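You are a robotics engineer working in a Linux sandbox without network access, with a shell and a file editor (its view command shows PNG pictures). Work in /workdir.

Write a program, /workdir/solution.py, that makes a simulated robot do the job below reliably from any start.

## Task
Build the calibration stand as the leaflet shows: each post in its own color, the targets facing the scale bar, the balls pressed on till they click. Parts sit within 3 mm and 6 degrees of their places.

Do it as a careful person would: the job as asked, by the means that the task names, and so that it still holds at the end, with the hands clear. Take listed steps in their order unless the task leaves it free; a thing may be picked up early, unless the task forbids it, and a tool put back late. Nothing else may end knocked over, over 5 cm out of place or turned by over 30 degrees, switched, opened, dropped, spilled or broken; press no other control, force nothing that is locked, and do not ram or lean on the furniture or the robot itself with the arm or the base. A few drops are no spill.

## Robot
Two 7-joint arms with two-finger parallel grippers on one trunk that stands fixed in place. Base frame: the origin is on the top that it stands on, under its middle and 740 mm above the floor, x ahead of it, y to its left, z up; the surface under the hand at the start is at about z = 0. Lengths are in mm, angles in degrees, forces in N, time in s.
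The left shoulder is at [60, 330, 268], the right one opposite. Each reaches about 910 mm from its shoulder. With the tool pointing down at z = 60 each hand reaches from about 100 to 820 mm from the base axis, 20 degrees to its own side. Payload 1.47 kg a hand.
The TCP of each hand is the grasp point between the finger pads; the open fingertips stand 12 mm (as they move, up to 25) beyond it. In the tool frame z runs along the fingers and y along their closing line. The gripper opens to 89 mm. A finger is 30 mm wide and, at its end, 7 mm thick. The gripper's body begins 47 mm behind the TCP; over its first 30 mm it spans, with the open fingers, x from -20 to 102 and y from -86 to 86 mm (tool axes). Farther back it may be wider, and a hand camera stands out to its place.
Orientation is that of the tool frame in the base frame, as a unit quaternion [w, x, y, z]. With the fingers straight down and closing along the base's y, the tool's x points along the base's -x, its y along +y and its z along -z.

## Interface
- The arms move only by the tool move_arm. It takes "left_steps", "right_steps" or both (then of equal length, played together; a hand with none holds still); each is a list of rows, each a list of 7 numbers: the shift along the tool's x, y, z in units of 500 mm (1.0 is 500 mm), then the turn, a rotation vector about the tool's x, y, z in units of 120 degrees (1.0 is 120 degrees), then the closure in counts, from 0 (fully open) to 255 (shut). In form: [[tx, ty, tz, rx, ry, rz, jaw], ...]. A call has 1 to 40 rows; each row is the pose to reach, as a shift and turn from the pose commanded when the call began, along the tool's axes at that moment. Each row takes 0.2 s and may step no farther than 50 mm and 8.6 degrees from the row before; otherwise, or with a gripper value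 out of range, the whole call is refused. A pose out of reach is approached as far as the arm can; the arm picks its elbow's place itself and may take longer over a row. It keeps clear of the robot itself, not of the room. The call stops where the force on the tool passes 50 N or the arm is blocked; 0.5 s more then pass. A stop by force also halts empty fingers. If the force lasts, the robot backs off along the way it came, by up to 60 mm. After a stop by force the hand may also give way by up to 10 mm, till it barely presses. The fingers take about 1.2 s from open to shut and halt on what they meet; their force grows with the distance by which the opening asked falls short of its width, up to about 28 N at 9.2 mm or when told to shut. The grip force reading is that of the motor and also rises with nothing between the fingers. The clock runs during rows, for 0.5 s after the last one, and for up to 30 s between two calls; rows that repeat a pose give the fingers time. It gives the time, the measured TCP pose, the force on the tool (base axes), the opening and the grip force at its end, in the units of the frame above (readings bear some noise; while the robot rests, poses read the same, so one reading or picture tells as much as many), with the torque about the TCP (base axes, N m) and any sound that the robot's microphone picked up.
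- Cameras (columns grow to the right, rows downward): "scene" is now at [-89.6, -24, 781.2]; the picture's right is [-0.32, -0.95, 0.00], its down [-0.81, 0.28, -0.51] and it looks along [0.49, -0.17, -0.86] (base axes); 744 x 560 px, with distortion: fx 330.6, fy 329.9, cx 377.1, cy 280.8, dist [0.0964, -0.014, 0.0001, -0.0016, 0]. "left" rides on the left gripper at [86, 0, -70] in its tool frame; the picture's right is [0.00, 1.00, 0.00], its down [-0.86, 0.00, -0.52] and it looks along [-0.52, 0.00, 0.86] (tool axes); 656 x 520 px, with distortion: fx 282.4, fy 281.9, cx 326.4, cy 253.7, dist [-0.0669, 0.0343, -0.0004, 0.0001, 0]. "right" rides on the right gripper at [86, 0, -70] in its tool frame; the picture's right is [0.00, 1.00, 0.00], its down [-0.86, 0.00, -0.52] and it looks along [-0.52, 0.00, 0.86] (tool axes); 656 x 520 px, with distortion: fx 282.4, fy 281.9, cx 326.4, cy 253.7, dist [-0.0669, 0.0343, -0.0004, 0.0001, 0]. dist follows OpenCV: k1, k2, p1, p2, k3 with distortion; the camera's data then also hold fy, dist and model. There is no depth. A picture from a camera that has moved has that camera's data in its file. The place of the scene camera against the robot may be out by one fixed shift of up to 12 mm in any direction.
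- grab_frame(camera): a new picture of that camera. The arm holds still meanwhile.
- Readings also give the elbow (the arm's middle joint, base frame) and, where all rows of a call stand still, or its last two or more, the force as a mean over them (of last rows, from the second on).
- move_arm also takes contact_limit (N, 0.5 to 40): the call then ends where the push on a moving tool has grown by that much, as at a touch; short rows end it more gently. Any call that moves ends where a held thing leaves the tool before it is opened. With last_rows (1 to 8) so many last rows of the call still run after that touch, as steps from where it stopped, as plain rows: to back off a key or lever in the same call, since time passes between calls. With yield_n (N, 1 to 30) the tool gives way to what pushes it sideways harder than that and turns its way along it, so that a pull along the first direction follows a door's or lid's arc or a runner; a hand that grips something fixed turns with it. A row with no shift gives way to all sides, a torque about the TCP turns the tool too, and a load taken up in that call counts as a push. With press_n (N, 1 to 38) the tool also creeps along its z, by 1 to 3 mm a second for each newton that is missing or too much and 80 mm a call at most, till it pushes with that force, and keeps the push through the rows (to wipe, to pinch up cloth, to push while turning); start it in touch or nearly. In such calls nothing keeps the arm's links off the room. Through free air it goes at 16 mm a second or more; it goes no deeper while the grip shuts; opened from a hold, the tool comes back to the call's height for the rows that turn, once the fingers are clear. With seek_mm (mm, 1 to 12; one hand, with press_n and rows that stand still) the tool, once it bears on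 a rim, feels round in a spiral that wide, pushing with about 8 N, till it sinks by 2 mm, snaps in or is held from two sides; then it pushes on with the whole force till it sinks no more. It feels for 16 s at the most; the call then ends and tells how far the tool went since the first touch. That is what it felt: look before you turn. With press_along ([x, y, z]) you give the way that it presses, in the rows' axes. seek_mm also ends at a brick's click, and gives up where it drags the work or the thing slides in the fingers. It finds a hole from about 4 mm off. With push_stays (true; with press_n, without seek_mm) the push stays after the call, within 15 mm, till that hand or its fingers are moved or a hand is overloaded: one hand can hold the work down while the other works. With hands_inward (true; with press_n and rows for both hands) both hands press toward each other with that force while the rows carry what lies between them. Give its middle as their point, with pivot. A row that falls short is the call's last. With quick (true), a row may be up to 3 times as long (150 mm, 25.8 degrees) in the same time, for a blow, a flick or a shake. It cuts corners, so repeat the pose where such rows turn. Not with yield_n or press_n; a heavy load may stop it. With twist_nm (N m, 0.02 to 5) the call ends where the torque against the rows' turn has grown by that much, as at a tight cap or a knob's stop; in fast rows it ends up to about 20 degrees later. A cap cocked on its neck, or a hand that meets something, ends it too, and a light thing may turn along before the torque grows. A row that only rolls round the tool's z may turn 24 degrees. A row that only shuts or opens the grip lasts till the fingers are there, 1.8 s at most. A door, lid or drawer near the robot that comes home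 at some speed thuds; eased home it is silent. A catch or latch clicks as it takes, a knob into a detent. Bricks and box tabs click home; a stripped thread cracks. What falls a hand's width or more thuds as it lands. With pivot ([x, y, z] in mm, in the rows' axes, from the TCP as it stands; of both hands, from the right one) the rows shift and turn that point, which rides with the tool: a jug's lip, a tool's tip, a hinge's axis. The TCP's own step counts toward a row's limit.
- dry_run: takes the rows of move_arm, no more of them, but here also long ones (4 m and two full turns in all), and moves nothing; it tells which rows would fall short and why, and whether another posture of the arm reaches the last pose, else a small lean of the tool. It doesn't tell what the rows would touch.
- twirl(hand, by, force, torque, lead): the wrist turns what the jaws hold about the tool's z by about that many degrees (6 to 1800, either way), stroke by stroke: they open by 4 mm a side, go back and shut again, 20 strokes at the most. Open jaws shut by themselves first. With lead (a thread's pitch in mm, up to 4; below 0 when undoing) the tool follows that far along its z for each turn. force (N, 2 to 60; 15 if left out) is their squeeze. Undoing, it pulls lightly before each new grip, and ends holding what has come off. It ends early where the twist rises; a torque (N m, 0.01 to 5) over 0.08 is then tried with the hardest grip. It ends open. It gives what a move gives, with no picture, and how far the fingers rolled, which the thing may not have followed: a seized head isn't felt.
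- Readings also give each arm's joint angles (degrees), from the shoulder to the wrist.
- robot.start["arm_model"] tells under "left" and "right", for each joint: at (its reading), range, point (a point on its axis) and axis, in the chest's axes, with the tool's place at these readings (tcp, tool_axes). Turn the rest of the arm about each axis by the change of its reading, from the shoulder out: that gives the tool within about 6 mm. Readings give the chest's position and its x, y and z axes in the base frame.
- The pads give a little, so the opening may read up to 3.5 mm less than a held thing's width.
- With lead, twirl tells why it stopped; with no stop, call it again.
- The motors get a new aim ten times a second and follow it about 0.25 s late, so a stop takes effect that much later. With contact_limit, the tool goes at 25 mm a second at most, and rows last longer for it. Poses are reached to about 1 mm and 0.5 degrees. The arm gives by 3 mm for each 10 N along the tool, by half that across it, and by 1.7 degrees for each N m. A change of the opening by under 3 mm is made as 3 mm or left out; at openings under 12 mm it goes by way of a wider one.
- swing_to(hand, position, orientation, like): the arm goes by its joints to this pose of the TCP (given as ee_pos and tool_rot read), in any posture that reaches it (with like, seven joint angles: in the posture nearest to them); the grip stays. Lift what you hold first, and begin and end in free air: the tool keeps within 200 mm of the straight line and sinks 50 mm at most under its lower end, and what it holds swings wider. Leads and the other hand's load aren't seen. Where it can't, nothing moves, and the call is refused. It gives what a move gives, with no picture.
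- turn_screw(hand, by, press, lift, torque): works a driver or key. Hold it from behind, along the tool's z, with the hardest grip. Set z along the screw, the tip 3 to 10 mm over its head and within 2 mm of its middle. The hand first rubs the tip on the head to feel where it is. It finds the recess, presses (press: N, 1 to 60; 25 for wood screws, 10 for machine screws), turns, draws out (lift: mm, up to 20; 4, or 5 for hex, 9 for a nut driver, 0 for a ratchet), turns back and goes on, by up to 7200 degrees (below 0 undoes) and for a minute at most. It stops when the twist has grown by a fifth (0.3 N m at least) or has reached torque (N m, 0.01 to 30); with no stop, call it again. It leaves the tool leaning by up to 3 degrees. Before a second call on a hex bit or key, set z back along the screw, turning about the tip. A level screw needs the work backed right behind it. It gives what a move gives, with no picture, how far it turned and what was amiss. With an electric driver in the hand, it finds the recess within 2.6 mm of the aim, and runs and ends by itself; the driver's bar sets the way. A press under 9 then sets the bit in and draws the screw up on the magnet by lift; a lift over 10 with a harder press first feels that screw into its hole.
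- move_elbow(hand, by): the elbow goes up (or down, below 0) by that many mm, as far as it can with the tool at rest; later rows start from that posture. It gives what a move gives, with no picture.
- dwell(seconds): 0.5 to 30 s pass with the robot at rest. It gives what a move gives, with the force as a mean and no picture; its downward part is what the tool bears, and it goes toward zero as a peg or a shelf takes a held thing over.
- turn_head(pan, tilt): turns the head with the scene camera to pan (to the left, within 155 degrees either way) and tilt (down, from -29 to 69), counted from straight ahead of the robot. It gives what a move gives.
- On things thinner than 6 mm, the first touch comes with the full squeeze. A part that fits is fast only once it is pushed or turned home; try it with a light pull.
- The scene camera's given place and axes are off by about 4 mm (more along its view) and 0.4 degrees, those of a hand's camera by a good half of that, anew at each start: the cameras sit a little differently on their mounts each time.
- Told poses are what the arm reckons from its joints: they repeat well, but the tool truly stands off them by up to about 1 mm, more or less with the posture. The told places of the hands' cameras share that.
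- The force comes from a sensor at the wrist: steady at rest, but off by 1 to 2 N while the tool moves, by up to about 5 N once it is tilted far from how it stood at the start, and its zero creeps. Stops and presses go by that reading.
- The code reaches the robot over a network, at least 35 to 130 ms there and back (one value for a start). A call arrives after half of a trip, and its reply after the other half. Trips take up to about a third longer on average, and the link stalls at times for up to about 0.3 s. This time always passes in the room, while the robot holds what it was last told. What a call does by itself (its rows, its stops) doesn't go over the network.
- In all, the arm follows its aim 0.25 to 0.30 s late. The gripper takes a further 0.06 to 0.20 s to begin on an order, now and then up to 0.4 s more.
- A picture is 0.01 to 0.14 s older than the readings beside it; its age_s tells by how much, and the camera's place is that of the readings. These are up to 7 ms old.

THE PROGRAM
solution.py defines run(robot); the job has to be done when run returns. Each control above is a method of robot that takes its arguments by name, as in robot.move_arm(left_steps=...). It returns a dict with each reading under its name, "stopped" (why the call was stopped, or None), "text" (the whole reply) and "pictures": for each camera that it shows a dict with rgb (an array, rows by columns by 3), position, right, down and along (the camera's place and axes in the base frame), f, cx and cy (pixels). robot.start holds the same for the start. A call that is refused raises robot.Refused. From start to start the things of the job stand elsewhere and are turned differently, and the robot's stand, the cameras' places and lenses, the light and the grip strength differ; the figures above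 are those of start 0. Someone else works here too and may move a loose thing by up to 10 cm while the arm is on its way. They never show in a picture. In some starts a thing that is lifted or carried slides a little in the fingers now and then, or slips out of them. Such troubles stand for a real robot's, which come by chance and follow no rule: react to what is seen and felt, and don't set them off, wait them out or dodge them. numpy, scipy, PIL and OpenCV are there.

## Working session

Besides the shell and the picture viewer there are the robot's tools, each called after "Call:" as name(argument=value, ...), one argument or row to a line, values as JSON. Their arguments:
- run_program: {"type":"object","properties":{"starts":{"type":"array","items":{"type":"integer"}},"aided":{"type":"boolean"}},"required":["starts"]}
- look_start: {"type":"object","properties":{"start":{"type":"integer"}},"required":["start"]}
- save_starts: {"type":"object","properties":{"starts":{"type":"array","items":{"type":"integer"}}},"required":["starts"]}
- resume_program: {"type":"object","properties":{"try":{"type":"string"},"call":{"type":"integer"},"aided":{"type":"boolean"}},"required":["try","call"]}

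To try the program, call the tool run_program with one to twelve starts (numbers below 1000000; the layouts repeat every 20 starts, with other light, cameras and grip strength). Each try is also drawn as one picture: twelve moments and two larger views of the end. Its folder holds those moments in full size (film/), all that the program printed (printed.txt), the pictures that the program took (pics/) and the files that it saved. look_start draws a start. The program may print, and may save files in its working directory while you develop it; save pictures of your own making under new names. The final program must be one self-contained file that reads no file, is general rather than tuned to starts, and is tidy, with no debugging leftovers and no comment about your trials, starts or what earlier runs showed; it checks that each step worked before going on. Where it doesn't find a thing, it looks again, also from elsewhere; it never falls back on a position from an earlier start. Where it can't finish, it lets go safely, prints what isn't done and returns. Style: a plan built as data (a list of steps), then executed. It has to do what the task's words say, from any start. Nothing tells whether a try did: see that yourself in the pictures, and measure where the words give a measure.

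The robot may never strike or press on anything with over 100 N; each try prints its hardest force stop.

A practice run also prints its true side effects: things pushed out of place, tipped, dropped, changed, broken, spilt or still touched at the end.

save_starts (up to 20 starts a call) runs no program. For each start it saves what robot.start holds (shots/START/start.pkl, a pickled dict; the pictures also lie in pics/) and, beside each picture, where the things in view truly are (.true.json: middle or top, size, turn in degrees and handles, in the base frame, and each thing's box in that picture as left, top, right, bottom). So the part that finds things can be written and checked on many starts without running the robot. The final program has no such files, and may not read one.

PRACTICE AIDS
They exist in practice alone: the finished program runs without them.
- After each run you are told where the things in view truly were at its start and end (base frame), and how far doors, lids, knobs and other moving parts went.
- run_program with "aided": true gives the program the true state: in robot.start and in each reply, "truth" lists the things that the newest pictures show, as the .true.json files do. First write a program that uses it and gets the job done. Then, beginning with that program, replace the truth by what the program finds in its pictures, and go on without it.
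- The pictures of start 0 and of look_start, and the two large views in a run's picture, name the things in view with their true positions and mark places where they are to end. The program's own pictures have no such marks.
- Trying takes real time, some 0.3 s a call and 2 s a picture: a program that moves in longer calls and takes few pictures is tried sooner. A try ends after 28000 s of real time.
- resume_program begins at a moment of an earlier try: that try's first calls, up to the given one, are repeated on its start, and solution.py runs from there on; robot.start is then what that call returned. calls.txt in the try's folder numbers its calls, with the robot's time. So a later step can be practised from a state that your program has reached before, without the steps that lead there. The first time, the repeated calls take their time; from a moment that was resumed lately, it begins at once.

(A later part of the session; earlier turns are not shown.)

```bash
cd /workdir && cat src/10_math.py src/20_parts.py src/25_plan.py src/30_vision.py
```

```text
import functools
import itertools
from dataclasses import dataclass

import cv2
import numpy as np
from scipy.sparse.csgraph import dijkstra
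from scipy.spatial.transform import Rotation

X, Y, Z = EYE = np.eye(3)


# ---------------------------------------------------------------- geometry

def unit(v):
    v = np.asarray(v, float)
    return v / np.maximum(norm(v), 1e-12)[..., None]


def norm(v):
    return np.sqrt(np.einsum('...i,...i', v, v))


def turned(vector):
    """Rotation matrix of a rotation vector in degrees."""
    return Rotation.from_rotvec(np.array(vector, float), degrees=True).as_matrix()


def spin(axis, degrees):
    return turned(np.multiply.outer(degrees, unit(axis)))


def turn_of(R):
    return Rotation.from_matrix(R).as_rotvec(degrees=True)


def angle(a, b):
    return np.degrees(np.arccos(np.clip((unit(a) * unit(b)).sum(-1), -1, 1)))


def onto(a, b):
    """The least turn that takes direction a to direction b."""
    axis = np.cross(a, b)
    return spin(axis if norm(axis) > 1e-9 else np.cross(a, (0.6, 0.8, 0.1)), angle(a, b))


def directions(count):
    """Unit vectors spread evenly over the sphere."""
    z, turn = (np.arange(count) + 0.5) / count * 2 - 1, np.arange(count) * np.pi * (3 - 5 ** 0.5)
    return np.c_[np.sqrt(1 - z * z) * np.cos(turn), np.sqrt(1 - z * z) * np.sin(turn), z]


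def heading(v):
    return np.degrees(np.arctan2(v[1], v[0]))


class Pose:
    """A place and an orientation; a @ b chains two of them."""

    def __init__(self, p=(0, 0, 0), R=EYE):
        self.p, self.R = np.array(p, float), np.array(R, float)

    def __matmul__(self, other):
        return Pose(self(other.p), self.R @ other.R)

    def __call__(self, points):
        return np.asarray(points, float) @ self.R.T + self.p

    def inverse(self):
        back = np.linalg.inv(self.R)
        return Pose(-back @ self.p, back)

    def local(self, points):
        return (np.asarray(points, float) - self.p) @ self.R

    def shifted(self, by):
        return Pose(self.p + by, self.R)

    def nudged(self, step):
        """Shifted by step[:3] and turned by step[3:], both in its own axes."""
        return self @ Pose(step[:3], turned(step[3:6]))

    def swung(self, R, about):
        """Turned by R, given in the outer frame, about a point."""
        return Pose(about + R @ (self.p - about), R @ self.R)

    def step_to(self, other):
        return np.r_[self.local(other.p), turn_of(self.R.T @ other.R)]


def flat(x, y, z=0.0, yaw=0.0):
    return Pose((x, y, z), spin(Z, yaw))


def pointing(yaw=0.0, pitch=0.0):
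    """Tool axes: fingers down, leaned by pitch toward where the camera looks."""
    return spin(Z, yaw) @ spin(Y, 180.0 - pitch)


@dataclass
class Solid:
    """A box, a rod along z or a ball, given by its half sizes."""
    kind: str
    pose: Pose
    half: np.ndarray
    paint: str
    crisp: bool = True

    def moved(self, pose):
        return Solid(self.kind, pose @ self.pose, self.half, self.paint, self.crisp)

    def distance(self, points):
        q = np.abs(self.pose.local(points))
        if self.kind == 'ball':
            return norm(q) - self.half[0]
        if self.kind == 'rod':
            q[..., 0] = q[..., 1] = norm(q[..., :2])
        x, y, z = np.moveaxis(q - self.half, -1, 0)
        outside = np.maximum(x, 0) ** 2 + np.maximum(z, 0) ** 2 + np.maximum(y, 0) ** 2 * (self.kind == 'box')
        return np.sqrt(outside) + np.minimum(np.maximum(np.maximum(x, y), z), 0)

    def depth(self, eye, rays):
        """How far each unit ray from the eye goes till it enters the solid."""
        o, d = self.pose.local(eye), rays @ self.pose.R
        d = np.where(np.abs(d) < 1e-9, 1e-9, d)
        ends = np.stack([(-self.half - o) / d, (self.half - o) / d])
        near, far = ends.min(0).max(1), ends.max(0).min(1)
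        if self.kind != 'box':
            n = 3 if self.kind == 'ball' else 2
            a, b = (d[:, :n] ** 2).sum(1), d[:, :n] @ o[:n]
            square = b * b - a * (o[:n] @ o[:n] - self.half[0] ** 2)
            root = np.sqrt(np.maximum(square, 0))
            near = np.maximum(near, (-b - root) / a)
            far = np.where(square > 0, np.minimum(far, (root - b) / a), -1)
        return np.where((near < far) & (near > 0), near, np.inf)

    def outline(self, eye, gap):
        """Points on the silhouette seen from the eye, and its direction at each."""
        o, h = self.pose.local(eye), self.half
        points, ways = [np.zeros((0, 3))], [np.zeros((0, 3))]

        def line(middle, axis):
            count = int(2 * h[axis] / gap)
            if count:
                along = ((np.arange(count) + 0.5) / count * 2 - 1) * (h[axis] - 0.3 * gap)
                points.append(middle + np.outer(along, EYE[axis]))
                ways.append(np.tile(EYE[axis], (count, 1)))

        turns = np.linspace(0, 2 * np.pi, max(12, int(2 * np.pi * h[0] / gap)), endpoint=False)
        ring = np.c_[np.cos(turns), np.sin(turns), 0 * turns]
        if self.kind == 'box':
            for axis, s, t in itertools.product(range(3), (-1, 1), (-1, 1)):
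                i, j = (axis + 1) % 3, (axis + 2) % 3
                if (s * o[i] > h[i]) != (t * o[j] > h[j]):
                    line(s * h[i] * EYE[i] + t * h[j] * EYE[j], axis)
        elif self.kind == 'rod':
            for s in (-1, 1):
                rim = ring[(ring @ o > h[0]) != (s * o[2] > h[2])]
                points.append(rim * h[0] + s * h[2] * Z)
                ways.append(np.cross(Z, rim))
                if norm(o[:2]) > h[0]:
                    side = heading(o) + s * np.degrees(np.arccos(h[0] / norm(o[:2])))
                    line(spin(Z, side) @ X * h[0], 2)
        else:
            sine, w = min(h[0] / norm(o), 1.0), unit(o)
            u = unit(np.cross(w, EYE[np.argmin(np.abs(w))]))
            rim = ring @ np.array([u, np.cross(w, u), w])
            points.append(h[0] * (rim * np.sqrt(1 - sine ** 2) + sine * w))
            ways.append(np.cross(w, rim))
        return self.pose(np.vstack(points)), np.vstack(ways) @ self.pose.R.T


def box(x, y, z, paint, crisp=True):
    """A box between the given lower and upper limits."""
    limits = np.array([x, y, z], float)
    return Solid('box', Pose(limits.mean(1)), np.ptp(limits, axis=1) / 2, paint, crisp)


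def rod(x, y, z, radius, paint, crisp=True):
    return Solid('rod', Pose((x, y, np.mean(z))), np.array([radius, radius, np.ptp(z) / 2]), paint, crisp)


def sphere(centre, radius, paint):
    return Solid('ball', Pose(centre), np.full(3, float(radius)), paint)


def distance_to(solids, points):
    return functools.reduce(np.minimum, (s.distance(points) for s in solids), np.full(np.shape(points)[:-1], 1e4))


def cast(solids, eye, rays):
    """Index and depth of the first solid along each ray; -1 where it meets the table."""
    depth = np.where(rays[:, 2] < -1e-3, -eye[2] / np.minimum(rays[:, 2], -1e-3), 1e5)
    index = np.full(len(rays), -1)
    for i, solid in enumerate(solids):
        way = solid.pose.p - eye
        room = way @ way - solid.half @ solid.half
        near = np.flatnonzero(rays @ way > np.sqrt(room)) if room > 0 else np.arange(len(rays))
        if len(near):
            depths = solid.depth(eye, rays[near])
            first = depths < depth[near]
            index[near[first]], depth[near[first]] = i, depths[first]
    return index, depth


# ---------------------------------------------------------------- the kit

# Colours as they appear once a picture is balanced on the table's wood, with their factors in shade and in light.
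PAINTS = {
    'wood': ((200, 165, 105), 0.4, 1.2), 'black': ((36, 38, 39), 0.5, 1.35), 'slate': ((66, 68, 68), 0.55, 1.25),
    'holder': ((60, 61, 59), 0.5, 2.0), 'frame': ((110, 110, 106), 0.35, 1.7), 'gray': ((90, 88, 82), 0.4, 1.6),
    'steel': ((110, 105, 95), 0.2, 2.3), 'alu': ((200, 202, 198), 0.5, 1.3), 'white': ((198, 194, 182), 0.5, 1.3),
    'paper': ((170, 163, 150), 0.55, 1.45), 'ink': ((36, 33, 29), 0.3, 1.8), 'print': ((185, 177, 160), 0.15, 1.3),
    'red': ((100, 16, 15), 0.4, 2.2), 'yellow': ((140, 100, 15), 0.45, 1.7), 'blue': ((20, 48, 80), 0.45, 2.3),
    'orange': ((200, 100, 45), 0.45, 1.3), 'finger': ((40, 37, 32), 0.3, 2.0), 'stripe': ((50, 49, 47), 0.3, 1.6),
}
# Gloss and blur can make a strong colour this much paler.
FADING = {'red': 0.25, 'blue': 0.2, 'yellow': 0.65}
# Upright faces in these paints take on some of the table's colour; bare metal may mirror it outright.
TINTED, TINT = ('gray', 'paper', 'ink', 'white', 'alu', 'stripe'), np.float32([0, 0.3, 0.12])
MIRRORING = ('alu',)
PLATE_TOP, SEAT_HEIGHT, RACK_TOP = 16.0, 18.0, 9.0
POST_LENGTHS = {'red': 80.0, 'yellow': 140.0, 'blue': 110.0}
TIP_LENGTH = 10.0
SOCKETS = {'red': (35, 85), 'yellow': (40, 0), 'blue': (35, -85)}
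SLOTS = {'left': (-8, 48), 'right': (-8, -48)}
PIN_X, PIN_Y = -48, 70
SOCKET_TOP, SLOT_TOP, PIN_TOP = 40.0, 32.0, 36.0
POST_HOLDERS = [(35, 60), (35, 0), (35, -60)]
TARGET_HOLDERS = [(-35, 40), (-35, -40)]
BALL_RADIUS, BALL_HEIGHT = 19.0, 29.0


def plate_shape():
    """Of the slab only the top has a crisp outline: its lower edges merge with its shadow."""
    shape = [box((-69.7, 69.7), (-114.7, 114.7), z, 'black', crisp)
             for z, crisp in (((4, PLATE_TOP), False), ((PLATE_TOP, PLATE_TOP + 0.05), True))]
    shape += [box((x - 7.4, x + 7.4), (y - 19.4, y + 19.4), (PLATE_TOP, SLOT_TOP), 'frame') for x, y in SLOTS.values()]
    shape += [rod(x, y, (PLATE_TOP, SOCKET_TOP), 13.3, colour) for colour, (x, y) in SOCKETS.items()]
    shape += [box((x - 4, x + 4), (y - 16, y + 16), (SLOT_TOP, SLOT_TOP + 0.1), 'ink', False) for x, y in SLOTS.values()]
    shape += [rod(x, y, (SOCKET_TOP, SOCKET_TOP + 0.1), 8, 'ink', False) for x, y in SOCKETS.values()]
    return shape + [rod(PIN_X, y, (PLATE_TOP, PIN_TOP), 4, 'steel', False) for y in (-PIN_Y, PIN_Y)]


def rack_shape():
    shape = [box((-59.6, 59.6), (-89.6, 89.6), (1.8, RACK_TOP), 'slate')]
    shape += [box((x - 8, x + 8), (y - 20, y + 20), (RACK_TOP, 20), 'holder', False) for x, y in TARGET_HOLDERS]
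    return shape + [rod(x, y, (RACK_TOP, 22), 12, 'holder', False) for x, y in POST_HOLDERS]


def strip_shape():
    shape = [box((-24.6, 24.6), (-94.6, 94.6), (1.8, RACK_TOP), 'slate')]
    return shape + [rod(0, y, (RACK_TOP, 18), 4, 'holder', False) for y in (-65, 0, 65)]


def leaflet_shape():
    """The sheet leans back from its lower edge, which is the origin, onto a prop."""
    sheet = box((0, 2), (-209, 209), (0, 298), 'print').moved(Pose((0, 0, 3), spin(Y, 28.5)))
    prop = box((-2, 0), (-200, 200), (0, 260), 'print', False).moved(Pose((193, 0, 0), spin(Y, -11)))
    return [sheet, prop, box((8, 193), (-209, 209), (0, 3), 'print', False)]


def case_shape():
    return [box((-75, 75), (-100, 100), (0, 66), 'orange')]


def lens_shape():
    return [rod(0, 0, (0, 79), 33, 'ink')]


def bar_shape():
    shape = [box((-85, 85), (-12, 12), (0, 12), 'alu')]
    shape += [box((x - 5, x + 5), (-9, 9), (12, 12.1), 'stripe') for x in range(-50, 51, 20)]
    return shape + [rod(x, 0, (-0.1, 12.1), 4.5, 'ink', False) for x in (-PIN_Y, PIN_Y)]


def target_shape():
    """The checkered face looks along -x; the origin is the end of the tab."""
    shape = [box((-2.9, 2.9), (-24.6, 24.6), (18.2, 67.8), 'gray'), box((-2.9, 2.9), (-14.8, 14.8), (0, 18.2), 'gray')]
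    for i, j in itertools.product((0, 1), (0, 1)):
        shape.append(box((-3.1, -2.9), (23 * i - 23, 23 * i), (20 + 23 * j, 43 + 23 * j), 'ink' if i == j else 'paper'))
    return shape


def post_shape(colour):
    neck = POST_LENGTHS[colour] - TIP_LENGTH
    return [rod(0, 0, (0, neck), 6.85, colour), rod(0, 0, (neck, neck + TIP_LENGTH), 4, 'steel', False)]


def ball_shape():
    """The origin is the sphere's centre; the collar opens along -z."""
    return [sphere((0, 0, 0), BALL_RADIUS, 'white'), rod(0, 0, (0.3 - BALL_HEIGHT, -16.5), 8.7, 'ink')]


# How each kind of part can rest: what is up in its own frame, and the height of its origin above the floor.
TIPPED = spin(Y, 68) @ Z
RESTS = {'bar': [(Z, 0), (-Z, 12), (Y, 12), (-Y, 12), (X, 85), (-X, 85)],
         'target': [(-X, 3), (X, 3), (Z, 0), (Y, 24.6), (-Y, 24.6), (-Z, 67.8)],
         'post': [(X, 7), (Z, 0)], 'ball': [(Z, BALL_HEIGHT), (TIPPED, BALL_RADIUS)]}
ROUND = ('post', 'ball')
# Moves about its middle after which a part looks much the same.
LOOKALIKES = {'bar': [Pose(shift * X, spin(X, roll)) for roll in (0, 90, 180, 270) for shift in (0, -20, 20)],
              'post': [Pose(), Pose(R=spin(X, 180))],
              'target': [Pose(R=spin(X, roll) @ spin(Z, yaw)) for roll in (0, 90, 180, 270) for yaw in (0, 180)],
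              'ball': [Pose()] + [Pose(R=onto(Z, way)) for way in directions(60)]}


class Trouble(Exception):
    """A step did not work out this time."""


@dataclass(eq=False)
class Thing:
    name: str
    kind: str
    shape: list
    pose: Pose = None
    seated: object = None
    lost: bool = True
    probes: tuple = None

    def solids(self, pose=None):
        return [s.moved(pose or self.pose) for s in self.shape]

    @property
    def core(self):
        """The middle of its main solid, in its own frame."""
        return self.shape[0].pose.p

    @property
    def middle(self):
        return self.pose(self.core)

    @property
    def landmarks(self):
        """Its middle, and a point toward either end, in its own frame."""
        half = self.shape[0].half
        return self.core + np.outer((0, -0.75, 0.75), half * EYE[half.argmax()])

    def beads(self):
        """Spheres (x, y, z, radius) that cover it, in its own frame."""
        beads = []
        for solid in self.shape:
            h = solid.half
            if solid.kind == 'ball':
                beads.append(np.r_[solid.pose.p, h[0]][None])
            elif h.min() > 1:
                radius = h.min() if solid.kind == 'rod' else 1.0
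                axes = [np.linspace(radius - a, a - radius, 1 + int(np.ceil((a - radius) / 6))) for a in h]
                centres = solid.pose(np.array(list(itertools.product(*axes))))
                beads.append(np.c_[centres, np.full(len(centres), radius)])
        return np.vstack(beads)

    def spheres(self, pose=None):
        """The centres and radii of its beads where it is, or in some other pose."""
        return (pose or self.pose)(self.beads[:, :3]), self.beads[:, 3]

    def lowest(self, pose=None):
        centres, radii = self.spheres(pose)
        return (centres[:, 2] - radii).min()

    def lookalikes(self, pose):
        changes = LOOKALIKES.get(self.kind, [Pose(), flat(0, 0, 0, 180)])
        return [pose @ Pose(self.core) @ change @ Pose(-self.core) for change in changes]

    def lose(self, why=''):
        """Takes it that the thing has to be found again; gives the trouble to raise."""
        self.lost, self.seated = True, None
        return Trouble(why)


# ---------------------------------------------------------------- the plan

@dataclass(eq=False)
class Step:
    """Put a part on its seat, given in the plate's frame, in one of some turns; it is guided over the last depth mm.

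    Stages are taken in the leaflet's order; within a stage the order is free.
    """
    stage: int
    title: str
    part: str
    seat: Pose
    depth: float
    turns: tuple = (0,)
    onto: str = None

    @property
    def lift(self):
        """How high above its seat the part arrives."""
        return self.depth + 50

    def goals(self, plate):
        return [plate.pose @ self.seat @ flat(0, 0, 0, turn) for turn in self.turns]

    def offset(self, part, pose, plate):
        """How far a pose of the part is off the seat: the shift of its middle, and its turn."""
        goal = min(self.goals(plate), key=lambda goal: norm(goal.step_to(pose)[3:]))
        turn = angle(pose.R[:, 2], Z) if part.kind in ROUND else norm(goal.step_to(pose)[3:])
        return pose(part.core) - goal(part.core), turn


ANY_TURN = tuple(range(0, 360, 15))
PLAN = [Step(1, 'scale bar on its pins', 'scale bar', flat(PIN_X, 0, SEAT_HEIGHT, 90), PIN_TOP - SEAT_HEIGHT, (0, 180))]
PLAN += [Step(2, f'target in the {side} slot, facing the bar', 'target', flat(*SLOTS[side], SEAT_HEIGHT),
              SLOT_TOP - SEAT_HEIGHT) for side in ('right', 'left')]
PLAN += [Step(3, f'{colour} post in its socket', f'{colour} post', flat(*SOCKETS[colour], SEAT_HEIGHT),
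              SOCKET_TOP - SEAT_HEIGHT, ANY_TURN) for colour in ('yellow', 'blue', 'red')]
PLAN += [Step(4, f'ball pressed on the {colour} post', 'ball',
              flat(*SOCKETS[colour], SEAT_HEIGHT + POST_LENGTHS[colour] - TIP_LENGTH + BALL_HEIGHT),
              TIP_LENGTH, ANY_TURN, onto=f'{colour} post') for colour in ('red', 'blue', 'yellow')]


# ---------------------------------------------------------------- pictures

# How far a camera may sit off its given place, and a single view off that; last, an outline's bloom in pixels.
CAMERA_SPREAD = (2.0, 2.0, 4.0, 0.3, 0.3, 0.3)
VIEW_SPREAD = (0.5, 0.5, 0.5, 0.06, 0.06, 0.06, 0.25)
ARM_FOOT = [rod(0, 0, (0, 12), 67, 'white'), box((-92, -30), (-33, 33), (8, 70), 'white')]


def tone(rgb):
    """Brightness and two colour contrasts, scaled so that a distance of 1 is a plain difference."""
    rgb = np.asarray(rgb, np.float32)
    total = rgb.sum(-1) + 45
    return np.stack([np.log(total), 5 * (rgb[..., 0] - rgb[..., 2]) / total,
                     5 * (rgb[..., 0] - rgb[..., 1]) / total], -1)


def unlikeness(rgb, paint):
    """How far colours are from a paint, in whatever light it may lie."""
    colour, shade, light = PAINTS[paint]
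    seen, due = tone(rgb), tone(np.clip(rgb.sum(-1) / sum(colour), shade, light)[..., None] * np.float32(colour))
    if paint in FADING:
        strength = (seen * due)[..., 1:].sum(-1) / (due * due)[..., 1:].sum(-1)
        due[..., 1:] *= np.clip(strength, FADING[paint], 1.2)[..., None]
    if paint in TINTED:
        due += np.clip((seen - due) @ TINT / (TINT @ TINT), 0, 1)[..., None] * TINT
    return norm((seen - due) * np.float32([1.4, 1, 1]))


def finger_solids(opening):
    tip, half = fingertip(opening), opening / 2
    return [box((-15.5, 15.5), sorted((side * half, side * (half + 8))), (tip - 40, tip), 'finger', False)
            for side in (-1, 1)]


class View:
    """A hand camera's picture, balanced on the table's colour, with the robot's own parts marked."""

    def __init__(self, picture, arm):
        self.arm = arm
        self.told = arm.pose @ arm.mount
        self.focal = np.array([picture['f'], picture.get('fy', picture['f'])])
        self.centre = np.array([picture['cx'], picture['cy']])
        self.lens = np.array(picture.get('dist', np.zeros(5)), float)
        self.rgb = np.ascontiguousarray(picture['rgb'], np.uint8)
        self.tool, self.opening = arm.pose, arm.opening
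        self.fingers = finger_solids(arm.opening)
        self.robot_range = self.trace_robot()
        self.gain = self.balance()

    @property
    def pose(self):
        return self.told.nudged(self.arm.camera_error)

    def trace_robot(self):
        """For each pixel, how far away the robot is in it; this hand's fingertips are left out."""
        tip, half, pose = fingertip(self.opening), self.opening / 2, self.pose
        hand = [box((-20, 28), (-50, 50), (-60, -43), 'white')]
        hand += [box((-17, 17), sorted((side * (half + 2), side * (half + 24))), (tip - 62, tip - 34), 'finger')
                 for side in (-1, 1)]
        hand += [box((-10, 10), sorted((side * (half + 10), side * (half + 43))), (tip - 85, tip - 46), 'finger')
                 for side in (-1, 1)]
        solids = [s.moved(self.tool) for s in hand] + HEAD_POLE
        for arm in (self.arm, self.arm.other):
            centres, radii = arm.body()
            count = (arm.chain.links <= 4).sum() if arm is self.arm else len(radii)
            solids += [sphere(c, r + 6, 'white') for c, r in zip(centres[:count], radii) if c[2] > r]
            foot = Pose(arm.chain.shoulder * [1, 1, 0])
            solids += [s.moved(foot) for s in ARM_FOOT]
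        ranges = np.full(self.rgb.shape[:2], np.inf, np.float32)
        for solid in sorted(solids, key=lambda s: -s.distance(pose.p)):
            points = solid.outline(pose.p, max(2.0, solid.half.max() / 12))[0]
            points = points[unit(pose.local(points))[:, 2] > 0.3]
            if len(points) > 2:
                hull = cv2.convexHull(np.round(self.pixels(points, pose)).astype(np.int32))
                cv2.fillConvexPoly(ranges, hull, float(solid.distance(pose.p)))
        return ranges.astype(np.float16)

    def balance(self):
        """The factors on red, green and blue that give the table its usual colour."""
        uv = np.mgrid[4:self.rgb.shape[1]:8, 4:self.rgb.shape[0]:8].reshape(2, -1).T
        colours = self.rgb[uv[:, 1], uv[:, 0]].astype(np.float32)
        wooden = (self.rays(uv)[:, 2] < -0.2) & np.isinf(self.robot_range[uv[:, 1], uv[:, 0]])
        wooden &= colours[:, 0] > 1.25 * colours[:, 2]
        if wooden.sum() <= 100:
            return np.ones(3, np.float32)
        colours = colours[wooden]
        colours = colours[colours.sum(1) > 0.6 * np.percentile(colours.sum(1), 80)]
        return np.float32(PAINTS['wood'][0]) / np.maximum(np.median(colours, 0), 1)

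    def pixels(self, points, pose=None):
        q = (pose or self.pose).local(points)
        depth = np.maximum(q[..., 2], 0.25 * norm(q))
        x, y = q[..., 0] / depth, q[..., 1] / depth
        k1, k2, p1, p2, k3 = self.lens
        r2 = x * x + y * y
        near = np.minimum(r2, 2.5)
        gain = 1 + near * (k1 + near * (k2 + near * k3))
        return self.centre + self.focal * np.stack([x * gain + 2 * p1 * x * y + p2 * (r2 + 2 * x * x),
                                                    y * gain + 2 * p2 * x * y + p1 * (r2 + 2 * y * y)], -1)

    def rays(self, uv):
        matrix = np.array([[self.focal[0], 0, self.centre[0]], [0, self.focal[1], self.centre[1]], [0, 0, 1]])
        flat_uv = cv2.undistortPoints(np.asarray(uv, float).reshape(-1, 1, 2), matrix, self.lens).reshape(-1, 2)
        return unit(np.c_[flat_uv, np.ones(len(flat_uv))] @ self.pose.R.T)

    def shows(self, points, border=4):
        """Whether points are in the picture and not behind the robot."""
        height, width = self.robot_range.shape
        u, v = np.moveaxis(np.round(self.pixels(points)).astype(int), -1, 0)
        inside = (u >= border) & (u < width - border) & (v >= border) & (v < height - border)
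        return inside & (norm(points - self.pose.p) < self.robot_range[v * inside, u * inside])

    def sees(self, point):
        """Whether a point lies well within the picture and clear of the fingers too."""
        way = self.tool.local(point) - self.tool.local(self.pose.p)
        return self.shows(point, 15) and all(
            s.depth(self.tool.local(self.pose.p), unit(way)[None])[0] > norm(way) for s in self.fingers)

    def sample(self, uv):
        u, v = np.moveaxis(uv.astype(np.float32), -1, 0)
        return self.gain * cv2.remap(self.rgb, u, v, cv2.INTER_LINEAR, borderMode=cv2.BORDER_REPLICATE)
```

```bash
cd /workdir && cat src/32_fit.py src/34_find.py src/50_world.py
```

```text
# ---------------------------------------------------------------- fitting shapes to pictures

def paints_of(solids):
    return np.array([PAINTS[s.paint][0] for s in solids] + [PAINTS['wood'][0]], np.float32)


def find_edges(view, own, others, reach):
    """Samples the outlines of the own solids and seeks the true edge within reach (mm) of each sample.

    Gives the samples, their outward normals in the picture, the offsets in pixels and how plain each edge is.
    """
    eye = view.pose.p
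    scale = view.focal[0] / norm(own[0].pose.p - eye)
    solids = own + others + [s.moved(view.tool) for s in view.fingers]
    traced = [s.outline(eye, 2.5 / scale) if s.crisp else (np.zeros((0, 3)),) * 2 for s in own]
    owner = np.repeat(np.arange(len(own)), [len(t[0]) for t in traced])
    points, ways = (np.vstack(column) for column in zip(*traced))
    uv = view.pixels(points)
    tangent = unit(view.pixels(points + 0.1 * ways) - uv)
    keep = view.shows(points)
    points, uv, tangent, owner = points[keep], uv[keep], tangent[keep], owner[keep]
    if not len(points):
        return None
    normal = tangent[:, ::-1] * [1, -1]
    probes = uv + np.array([-1.6, -0.3, 0.3, 1.6])[:, None, None] * normal
    hits = cast(solids, eye, view.rays(probes))[0].reshape(4, -1)
    side = (hits[1] == owner) * 1.0 - (hits[2] == owner)
    paints = paints_of(solids)
    contrast = paints[hits[2]] - paints[hits[1]]
    keep = (side != 0) & (hits[0] == hits[1]) & (hits[2] == hits[3]) & (norm(contrast) > 25)
    keep &= cast(solids, eye, unit(points - eye))[1] > norm(points - eye) - 4
    keep &= ~np.array([s.paint == 'finger' for s in solids] + [False])[hits].any(0)
    if not keep.any():
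        return None
    points, uv, tangent = points[keep], uv[keep], tangent[keep]
    normal, contrast = (a[keep] * side[keep, None] for a in (normal, contrast))
    span = np.clip(reach * scale, 1.5, 40)
    steps = np.arange(-span - 1.5, span + 1.51, 0.5)
    line = uv[:, None] + steps[:, None] * normal[:, None]
    profile = sum(view.sample(line + a * tangent[:, None]) for a in (-0.8, 0, 0.8)) / 3
    change, steps = profile[:, 4:] - profile[:, :-4], steps[2:-2]
    rise = np.maximum((change * unit(contrast)[:, None]).sum(-1), 0.6 * norm(change))
    rise = rise / np.clip(norm(contrast), 50, 80)[:, None]
    peaks = (rise[:, 1:-1] >= rise[:, :-2]) & (rise[:, 1:-1] >= rise[:, 2:])
    best = 1 + (np.minimum(rise[:, 1:-1], 0.6) * peaks / (1 + (steps[1:-1] / span) ** 2)).argmax(1)
    before, top, after = (rise[np.arange(len(best)), best + k] for k in (-1, 0, 1))
    offset = steps[best] + 0.25 * np.clip((before - after) / np.minimum(before - 2 * top + after, -1e-6), -1, 1)
    plain = np.clip((top - 0.08) / 0.3, 0, 1) * peaks[np.arange(len(best)), best - 1]
    return points, normal, offset, plain


@dataclass
class Match:
    """A fitted pose, the number of outline samples in sight, and the share of them that lie on an edge."""
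    pose: Pose
    seen: int = 0
    share: float = 0.0

    @property
    def support(self):
        """How many more samples lie on an edge than off."""
        return self.seen * (2 * self.share - 1)


def fit(thing, views, others, spread, reaches=(6, 4, 2.5, 1.5, 1), pose=None, frame=None, calibrate=False):
    """Moves a thing's outlines onto the edges in some views.

    spread tells how far it may be off, as shifts and turns in the frame (by default upright, at its middle).
    With calibrate the error of the camera, which is the same in all these views, is worked out as well.
    """
    pose = pose or thing.pose
    frame = frame or Pose(pose(thing.core))
    inside, arm = frame.inverse() @ pose, views[0].arm
    spreads = np.r_[spread, CAMERA_SPREAD if calibrate else np.full(6, 1e-4), np.tile(VIEW_SPREAD, len(views))]
    if len(views) == 1:
        spreads[12:18] = 1e-4
    state, match = np.r_[np.zeros(6), arm.camera_error * calibrate, np.zeros(7 * len(views))], Match(pose)
    for reach in reaches:
        moved, blocks = frame.nudged(state), []
        for i, view in enumerate(views):
            found = find_edges(view, thing.solids(moved @ inside), others, reach)
            if found is None:
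                continue
            points, normal, offset, plain = found
            uv, own = view.pixels(points), slice(12 + 7 * i, 19 + 7 * i)
            slope = np.stack([((view.pixels(points + 0.05 * axis) - uv) * normal).sum(1) / 0.05 for axis in EYE], 1)
            effect = np.zeros((len(points), len(state)))
            for columns, about, sign in ((slice(0, 6), moved, 1), (slice(6, 12), view.pose, -1)):
                along = sign * slope @ about.R
                effect[:, columns] = np.c_[along, np.radians(np.cross(about.local(points), along))]
            effect[:, own] = np.c_[effect[:, 6:12], np.ones(len(points))]
            blocks.append((effect, offset - effect[:, own] @ state[own], plain,
                           np.full(len(points), min(1, 150 / len(points))), reach * norm(slope)))
        if not blocks:
            return Match(pose)
        effect, offset, plain, thinning, span = (np.concatenate(column) for column in zip(*blocks))
        step = np.zeros(len(state))
        for width in (1.0, 0.6, 0.4, 0.3, 0.25):
            weight = plain * thinning / (1 + ((offset - effect @ step) / np.maximum(width * span, 0.5)) ** 2) ** 2
            weighted = effect.T * weight / 0.7 ** 2
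            step = np.linalg.solve(weighted @ effect + np.diag(spreads ** -2.0), weighted @ offset - state / spreads ** 2)
        state += step
        if calibrate:
            arm.camera_error = state[6:12].copy()
        on_edge = (np.abs(offset - effect @ step) < 1.2) & (plain > 0.15)
        match = Match(frame.nudged(state) @ inside, len(offset), on_edge.mean())
    return match


# ---------------------------------------------------------------- finding things anywhere

PAINT_NAMES = list(PAINTS)
BACKDROP = len(PAINT_NAMES)
OUTLOOKS = directions(90)


class Evidence:
    """Where a view shows a paint that the known things don't account for. It works at half the resolution."""

    def __init__(self, view, solids, table):
        self.view, self.pose = view, view.pose
        height, width = self.size = tuple(n // 2 for n in view.rgb.shape[:2])
        self.rgb = cv2.resize(view.rgb[:2 * height, :2 * width], (width, height), interpolation=cv2.INTER_AREA)
        self.rays = view.rays(np.mgrid[:height, :width][::-1].reshape(2, -1).T * 2 + 0.5).astype(np.float32)
        self.depth = cast([], self.pose.p, self.rays)[1].reshape(self.size).astype(np.float32)
        self.blind = table.distance(self.pose.p + self.rays * self.depth.reshape(-1, 1)).reshape(self.size) > 1
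        self.oddness = np.minimum(self.unlike('wood'), 0.6)
        self.maps = np.zeros((BACKDROP + 1, *self.size), np.int8)
        self.add(solids + [s.moved(view.tool) for s in view.fingers])

    def unlike(self, paint, area=...):
        return unlikeness(self.view.gain * self.rgb[area], paint).astype(np.float32)

    def add(self, solids):
        """Takes more solids as known."""
        index, depth = (a.reshape(self.size) for a in cast(solids, self.pose.p, self.rays))
        front = (index >= 0) & (depth < self.depth)
        self.depth[front] = depth[front]
        self.blind &= ~front
        for paint in {solids[i].paint for i in np.unique(index[front])}:
            area = front & np.isin(index, [i for i, s in enumerate(solids) if s.paint == paint])
            area = cv2.dilate(area.astype(np.uint8), np.ones((3, 3))) > 0
            self.oddness[area] = np.minimum(self.oddness[area], self.unlike(paint, area))
            self.blind |= area & (paint in ('print', 'finger'))
        robot = np.isfinite(self.view.robot_range[:2 * self.size[0]:2, :2 * self.size[1]:2])
        self.reach = np.where(self.blind | robot, 0, self.depth + 5)
        self.maps[BACKDROP], self.ready = 100 * np.clip((0.35 - self.oddness) / 0.2, -1, 1), {BACKDROP}

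    def pixel_votes(self, paints, rows, columns):
        """How much some pixels speak for some paints, from -1 to 1; the maps keep it in hundredths."""
        for paint in set(np.flatnonzero(np.bincount(paints.ravel()))) - self.ready:
            self.maps[paint] = 100 * np.clip((self.oddness - self.unlike(PAINT_NAMES[paint])) / 0.35, -1, 1)
            self.ready.add(paint)
        return self.maps[paints, rows, columns] * np.float32(0.01)

    def votes(self, points, paints):
        """For each point, its pixel's vote for a paint, and whether it is in sight."""
        u, v = np.moveaxis(np.floor(self.view.pixels(points, self.pose) / 2 + 0.25).astype(int), -1, 0)
        seen = (u >= 0) & (u < self.size[1]) & (v >= 0) & (v < self.size[0])
        u, v = u * seen, v * seen
        seen &= norm(points - self.pose.p) < self.reach[v, u]
        return self.pixel_votes(paints, v, u) * seen, seen

    def gain(self, solids):
        """The votes of all pixels that some solids would cover: their balance, and their total either way."""
        way = solids[0].pose.p - self.pose.p
        radius = max(norm(s.pose.p - solids[0].pose.p) + norm(s.half) for s in solids)
        near = np.flatnonzero(self.rays @ way > np.sqrt(max(way @ way - radius ** 2, 0)))
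        index, depth = cast(solids, self.pose.p, self.rays[near])
        seen = (index >= 0) & (depth < self.reach.ravel()[near])
        paints = np.array([PAINT_NAMES.index(s.paint) for s in solids])[index[seen]]
        votes = self.pixel_votes(paints, *np.divmod(near[seen], self.size[1]))
        if solids[0].paint in MIRRORING:
            steep = distance_to(solids, self.pose.p + self.rays[near[seen]] * depth[seen, None] + Z) < 0.5
            votes = np.where(steep, np.maximum(votes, 0), votes)
        return np.array([votes.sum(), np.abs(votes).sum()])


def find_table(views):
    """The table top, less its rim: the box within the largest patch that looks like wood in most views."""
    xs, ys = np.arange(-400, 1300, 10.0), np.arange(-1300, 1300, 10.0)
    grid = np.stack(np.meshgrid(xs, ys, [0.0], indexing='ij'), -1)[:, :, 0]
    votes = sum(view.shows(grid) * np.where(unlikeness(view.sample(view.pixels(grid)), 'wood') < 0.3, 1, -0.7)
                for view in views)
    _, labels = cv2.connectedComponents(cv2.morphologyEx((votes > 0).astype(np.uint8), cv2.MORPH_OPEN, np.ones((3, 3))))
    patch = labels == 1 + np.bincount(labels.ravel(), minlength=2)[1:].argmax()
    limits = [axis[counts >= 0.4 * counts.max()][[0, -1]] for axis, counts in ((xs, patch.sum(1)), (ys, patch.sum(0)))]
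    return box(*np.add(limits, (15, -15)), (-40, 0), 'wood')


def make_probes(shape, count=64):
    """For each outlook on a shape: points spread over its paints and just beside it, and the paint due at each."""
    random, lift = np.random.default_rng(0), Pose((0, 0, 1e4))
    solids, margin = [s.moved(lift) for s in shape], 5 + shape[0].half.max() / 15
    cloud = np.vstack([s.pose(random.uniform(-1, 1, (300 + 1500 * (s is solids[0]), 3)) * (s.half + margin))
                       for s in solids])
    gaps = distance_to(solids, cloud)
    cloud, gaps = cloud[gaps < margin], gaps[gaps < margin]
    codes = np.array([PAINT_NAMES.index(s.paint) for s in solids] + [BACKDROP])
    points, paints = [], []
    for outlook in OUTLOOKS:
        eye = solids[0].pose.p + 900 * outlook
        rays = unit(cloud - eye)
        index, depth = cast(solids, eye, rays)
        due = codes[index]
        spots = np.where(index[:, None] < 0, cloud, eye + rays * depth[:, None])
        chance = np.where(index < 0, 0, np.bincount(due)[due] ** -0.5)
        beside = (index < 0) * (gaps / margin) ** 2
        chance = 0.72 * chance / chance.sum() + 0.28 * beside / beside.sum()
        order = np.argsort(due, kind='stable')
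        chosen = order[np.searchsorted(np.cumsum(chance[order]), (np.arange(count) + 0.5) / count)]
        points.append(lift.local(spots[chosen]))
        paints.append(due[chosen])
    return np.array(points), np.array(paints)


def likeness(thing, R, middles, evidence):
    """How well the views bear out each of many poses of a thing, given by axes and middle; 1 is the best."""
    if thing.probes is None:
        thing.probes = make_probes(thing.shape)
    points, paints = thing.probes
    total, seen = 0.0, 0.0
    for item in evidence:
        outlook = (np.einsum('nij,ni->nj', R, item.pose.p - middles) @ OUTLOOKS.T).argmax(1)
        spots = (points[outlook] - thing.core) @ R.transpose(0, 2, 1) + middles[:, None]
        votes, shown = item.votes(spots, paints[outlook])
        total, seen = total + votes.mean(1), seen + shown.mean(1)
    return total / (seen + 0.1 + 0.05 * len(evidence))


def rough_poses(thing, evidence, window, random, count, lean):
    """The likeliest poses of a thing in a window of the table, by random search on the paints alone.

    lean tells how freely the thing may tilt; with 0 it stays level.
    """
    size, loose = thing.shape[0].half.max(), thing.kind in RESTS
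    gap = 8 if loose else 15
    heights = np.arange(3.0, 62, gap) if loose else [thing.core[2]]
    grid = np.stack(np.meshgrid(np.arange(*window[0], gap), np.arange(*window[1], gap), heights), -1).reshape(-1, 3)
    codes = np.array([[PAINT_NAMES.index(paint)] for paint in sorted({s.paint for s in thing.shape if s.crisp})])
    total, seen = sum(np.array([votes.max(0), shown]) for votes, shown in (e.votes(grid, codes) for e in evidence))
    chance = np.maximum(total.astype(float) / (seen + 0.5) - 0.1, 1e-4) ** 3
    tilts = np.array([onto(up, Z) for up, _ in RESTS.get(thing.kind, [(Z, 0)])])
    middles = grid[random.choice(len(grid), 3000, p=chance / chance.sum())]
    R = spin(Z, random.uniform(0, 360, 3000)) @ tilts[random.integers(len(tilts), size=3000)]
    scores = likeness(thing, R, middles, evidence)

    def leaders(count):
        chosen = []
        for i in np.argsort(-scores):
            near = norm(middles[chosen] - middles[i]) < 0.5 * size + 10
            if len(chosen) == count:
                break
            if not (near & (np.abs(R[chosen] - R[i]).max((1, 2)) < 0.5)).any() and near.sum() < count / 4:
                chosen.append(i)
        return R[chosen], middles[chosen], scores[chosen]

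    for kept, scale in zip((60, 60, 40, 40, 30, 20, 20, 15, 12, 12), np.geomspace(1, 0.12, 10)):
        R, middles, scores = leaders(kept)
        broods = (len(scores), 1000 // len(scores))
        width = scale * random.uniform(0.1, 1, (*broods, 1))
        shifts = random.normal(size=(*broods, 3)) * width * (6 + 0.25 * size) * [1, 1, 0.4 * loose]
        turns = random.normal(size=(*broods, 3)) * width * (30 + 600 / size) * [lean, lean, 1]
        shifts[:, 0] = turns[:, 0] = 0
        R, middles = turned(turns.reshape(-1, 3)).reshape(*broods, 3, 3) @ R[:, None], middles[:, None] + shifts
        if loose:
            lowest = (R[..., 2, :] @ (thing.beads[:, :3] - thing.core).T - thing.beads[:, 3]).min(-1)
            middles[..., 2] = np.maximum(middles[..., 2], -lowest - 1)
        scores = likeness(thing, R.reshape(-1, 3, 3), middles.reshape(-1, 3), evidence).reshape(broods)
        best = np.arange(len(scores)), scores.argmax(1)
        R, middles, scores = R[best], middles[best], scores[best]
    return [Pose(at - axes @ thing.core, axes) for axes, at, score in zip(*leaders(count))
            if score > 0.5 * scores.max() > 0.05]


def best_views(views, points, count=6):
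    """The nearest of the views that show a point, or else one of several."""
    points = np.atleast_2d(points)
    showing = [v for v in views if v.sees(points[0])] or [v for v in views if any(map(v.sees, points))]
    return sorted(showing, key=lambda v: norm(v.pose.p - points[0]))[:count]


# ---------------------------------------------------------------- what stands where

FLOOR = box((-2000, 2000), (-2000, 2000), (-100, 0), 'wood')
UNSEEN = box((230, 800), (-900, 900), (0, 275), 'wood')
# How far a thing may be off (shifts, then turns) when it rests on something level, and when it may lie anyhow.
LEVEL, ANYHOW = (6, 6, 0.3, 0.2, 0.2, 8), (6, 6, 6, 10, 10, 10)
GOOD_SHARE, IMPOSSIBLE = 0.75, 0.3


class World:
    """The things on the table, as last seen."""

    def __init__(self):
        self.leaflet, self.plate, self.rack, self.strip, *others = self.fixtures = [
            Thing(name, name, shape) for name, shape in (
                ('leaflet', leaflet_shape()), ('plate', plate_shape()), ('rack', rack_shape()),
                ('peg strip', strip_shape()), ('case', case_shape()), ('lens', lens_shape()))]
        self.parts = [Thing('scale bar', 'bar', bar_shape())] + [Thing('ball', 'ball', ball_shape()) for _ in SOCKETS]
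        self.parts += [Thing(f'{colour} post', 'post', post_shape(colour)) for colour in SOCKETS]
        self.parts += [Thing('target', 'target', target_shape()) for _ in SLOTS]
        self.things = self.fixtures + self.parts
        self.table, self.unseen = box((-50, 750), (-900, 900), (-40, 0), 'wood'), [UNSEEN]
        self.random = np.random.default_rng(0)

    def solids(self, skip=None):
        return [s for t in self.things if t is not skip and not t.lost for s in t.solids()]

    def room(self, skip=None):
        """All that an arm has to keep clear of: lost things where they were last, and a wall behind the table."""
        wall = box(self.table.pose.p[0] + self.table.half[0] + np.array([35, 200]), (-2000, 2000), (0, 2000), 'wood')
        return [FLOOR, wall] + self.unseen + [s for t in self.things if t.pose and t is not skip for s in t.solids()]

    def floor_under(self, point):
        """The height of the table, or of the board that lies on it there."""
        for board, top in ((self.plate, SEAT_HEIGHT), (self.rack, RACK_TOP), (self.strip, RACK_TOP)):
            if not board.lost and (np.abs(board.pose.local(point))[:2] < board.shape[0].half[:2]).all():
                return top
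        return 0.0

    def settled(self, thing, pose):
        """The nearest pose in which a thing lies still on what is under it."""
        middle, poses = pose(thing.core), []
        for up, height in RESTS.get(thing.kind, [(Z, 0)]):
            if thing.kind in ROUND:
                up = spin(Z, heading(pose.R[2])) @ up
            rest = pose.swung(onto(pose.R @ up, Z), middle)
            poses.append(rest.shifted((height + self.floor_under(middle) * (thing.kind in RESTS) - rest.p[2]) * Z))
        return min(poses, key=lambda rest: norm(pose.step_to(rest) / [1, 1, 1, 4, 4, 4]))

    def slots_for(self, thing):
        """The holders and seats in which a thing may stand."""
        poses = [] if self.plate.lost else [self.plate.pose @ step.seat for step in PLAN if step.part == thing.name]
        holders = [] if self.rack.lost else {'post': POST_HOLDERS, 'target': TARGET_HOLDERS}.get(thing.kind, [])
        return poses + [self.rack.pose @ flat(0, 0, 0, yaw) @ flat(x, y, RACK_TOP) for x, y in holders for yaw in (0, 180)]

    def face_rack(self):
        """The rack looks alike from both ends; the posts in it tell which end is which."""
        posts = [part.pose.p for part in self.parts if part.kind == 'post' and not part.lost]
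        if posts and not self.rack.lost and np.median(self.rack.pose.local(posts)[:, 0]) < 0:
            self.rack.pose = self.rack.pose @ flat(0, 0, 0, 180)

    def free_spots(self, part, count):
        """Places on the table with room all round, not far from a part and the plate."""
        grid = np.stack(np.meshgrid(np.arange(200, 560, 20), np.arange(-600, 601, 20), [10]), -1).reshape(-1, 3)
        space = np.minimum(distance_to(self.solids(part) + HEAD_POLE, grid), distance_to(ARM_BASES, grid) - 45)
        cost = norm(grid - part.middle) + norm(grid - self.plate.middle) - 12 * np.minimum(space, 140)
        spots = []
        for spot in grid[np.argsort(cost)]:
            if len(spots) < count and self.table.distance(spot - 40 * Z) < 1 and all(norm(spot - s) > 120 for s in spots):
                spots.append(spot)
        return spots

    def lay_downs(self, part, count=4):
        """For each way in which a part can rest, its poses on some free spots of the table."""
        spots = self.free_spots(part, count)
        return [[Pose([*(spot - R @ part.core)[:2], height], R)
                 for spot in spots for R in spin(Z, np.arange(0, 360, 30)) @ onto(up, Z)]
                for up, height in RESTS[part.kind]]

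    def drop_offs(self, part, height, count=4):
        """Poses of a part, tilted as it is, at some height over some free spots of the table."""
        return [flat(*spot[:2], height - part.lowest(), yaw) @ part.pose.shifted(-part.middle * [1, 1, 0])
                for spot in self.free_spots(part, count) for yaw in range(0, 360, 30)]

    def move_plate(self, pose):
        """Moves the plate, and with it the parts that sit on it."""
        for part in self.parts:
            if part.seated:
                part.pose = pose @ self.plate.pose.inverse() @ part.pose
        self.plate.pose = pose

    def window(self, around=None, radius=0.0):
        """Limits in x and y: round a point, or of the whole table."""
        if around is None:
            return self.table.pose.p[:2, None] + np.outer(self.table.half[:2], (-1, 1))
        return around[:2, None] + np.array([-radius, radius])

    def leads(self, thing, views, around=None, radius=0.0):
        """Poses in which some views hint at a lost thing, the likeliest first."""
        hunt = Hunt(self, thing, [Evidence(view, self.solids(), self.table) for view in views])
        poses = [pose for pose in hunt.guesses(self.window(around, radius), 12) if hunt.merit(pose) > 15]
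        note('leads', thing, [view.number for view in views], *[(pose(thing.core).round(), round(hunt.merit(pose))) for pose in poses[:6]])
        return poses

    def find(self, things, views, around=None, radius=0.0):
        """Seeks things in some views, on the whole table or round a point; tells whether all were found."""
        for thing in things:
            thing.lost = True
        evidence = [Evidence(view, self.solids(), self.table) for view in views]
        for thing in things:
            match = Hunt(self, thing, evidence).best_match(self.window(around, radius))
            if match:
                thing.pose, thing.lost = match.pose, False
                note('found', thing, match)
                for item in evidence:
                    item.add(thing.solids())
        return not any(thing.lost for thing in things)


class Hunt:
    """The search for the pose of a thing that accounts best for what is odd in some views."""

    def __init__(self, world, thing, evidence):
        self.world, self.thing, self.evidence = world, thing, evidence
        self.others, self.slots, self.loose = world.solids(thing), world.slots_for(thing), thing.kind in RESTS
        self.boards = [FLOOR] + [t.solids()[0] for t in world.fixtures if not t.lost]

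    def gain(self, pose):
        return sum(item.gain(self.thing.solids(pose)) for item in self.evidence)

    def plausibility(self, pose):
        """High in a holder; lower lying still, then leaning, and lowest sunk into something or high in the air."""
        if any(norm(slot.p - pose.p) < 3 and angle(slot.R[:, 2], pose.R[:, 2]) < 1 for slot in self.slots):
            return 1.2
        if not self.loose:
            return 1.0
        sunk = -gap_to(self.boards, *self.thing.spheres(pose))
        if sunk > 6 or self.thing.lowest(pose) > 50 and all(norm(slot.p - pose.p) > 25 for slot in self.slots):
            return IMPOSSIBLE
        if sunk > 3:
            return 0.5
        if norm(pose.step_to(self.world.settled(self.thing, pose))) < 2:
            return 1.0
        return 0.88 if gap_to(self.others, *self.thing.spheres(pose)) < 4 else 0.7

    def merit(self, pose):
        return self.gain(pose)[0] * self.plausibility(pose)

    def worth(self, match):
        return (self.gain(match.pose)[0] + 2 * match.support) * self.plausibility(match.pose)

    def refine(self, poses, spread, count=1):
        """The best of the fits from the likeliest few of some poses."""
        matches = []
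        for pose in sorted(poses, key=self.merit, reverse=True)[:count]:
            views = best_views([item.view for item in self.evidence], pose(self.thing.landmarks))
            matches.append(fit(self.thing, views, self.others, spread, pose=pose) if views else Match(pose))
        return max(matches, key=self.worth)

    def guesses(self, window, count):
        known = [pose for pose in self.slots + [self.thing.pose] if pose]
        poses = [pose for pose in known if (np.clip(pose.p[:2], *window.T) == pose.p[:2]).all()]
        for lean in (0, 0.6) if self.loose else (0,):
            poses += rough_poses(self.thing, self.evidence, window, self.world.random, count, lean)
        return sorted(poses, key=self.merit, reverse=True)[:count]

    def examine(self, guess):
        """The best fit near a guess, whether the thing stands in a holder, lies still, or leans."""
        thing = self.thing
        if not self.loose:
            return self.refine(thing.lookalikes(guess), LEVEL, 2)
        guess = max(guess, self.refine([guess], ANYHOW).pose, key=self.merit)
        free = self.refine(thing.lookalikes(guess), ANYHOW, 2)
        near = [slot for slot in self.slots if norm(slot(thing.core) - free.pose(thing.core)) < 25]
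        resting = [self.world.settled(thing, pose) for pose in thing.lookalikes(free.pose)]
        best = max(free, self.refine(near + resting, LEVEL, 3), key=self.worth)
        for _ in range(10):
            if best.share > GOOD_SHARE or best.seen < 20:
                break
            jogs = self.world.random.normal(size=(12, 6)) * ANYHOW
            trial = max((best.pose @ Pose(thing.core).nudged(jog) @ Pose(-thing.core) for jog in jogs), key=self.merit)
            best = max(best, self.refine(thing.lookalikes(trial), ANYHOW), key=self.worth)
        return best

    def best_match(self, window):
        matches = []
        for _ in range(2):
            for guess in self.guesses(window, 4):
                if self.merit(guess) <= 0:
                    break
                match = self.examine(guess)
                balance, total = self.gain(match.pose)
                note('  candidate', self.thing, match, round(balance), round(balance / (total + 1), 2), self.plausibility(match.pose))
                if (match.share > 0.45 and match.seen > 20 and balance > 30 and match.share + balance / total > 0.85
                        and self.plausibility(match.pose) > IMPOSSIBLE):
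                    matches.append(match)
                    if match.share > GOOD_SHARE and self.plausibility(match.pose) > 0.8:
                        return max(matches, key=self.worth)
        return max(matches, key=self.worth, default=None)
```

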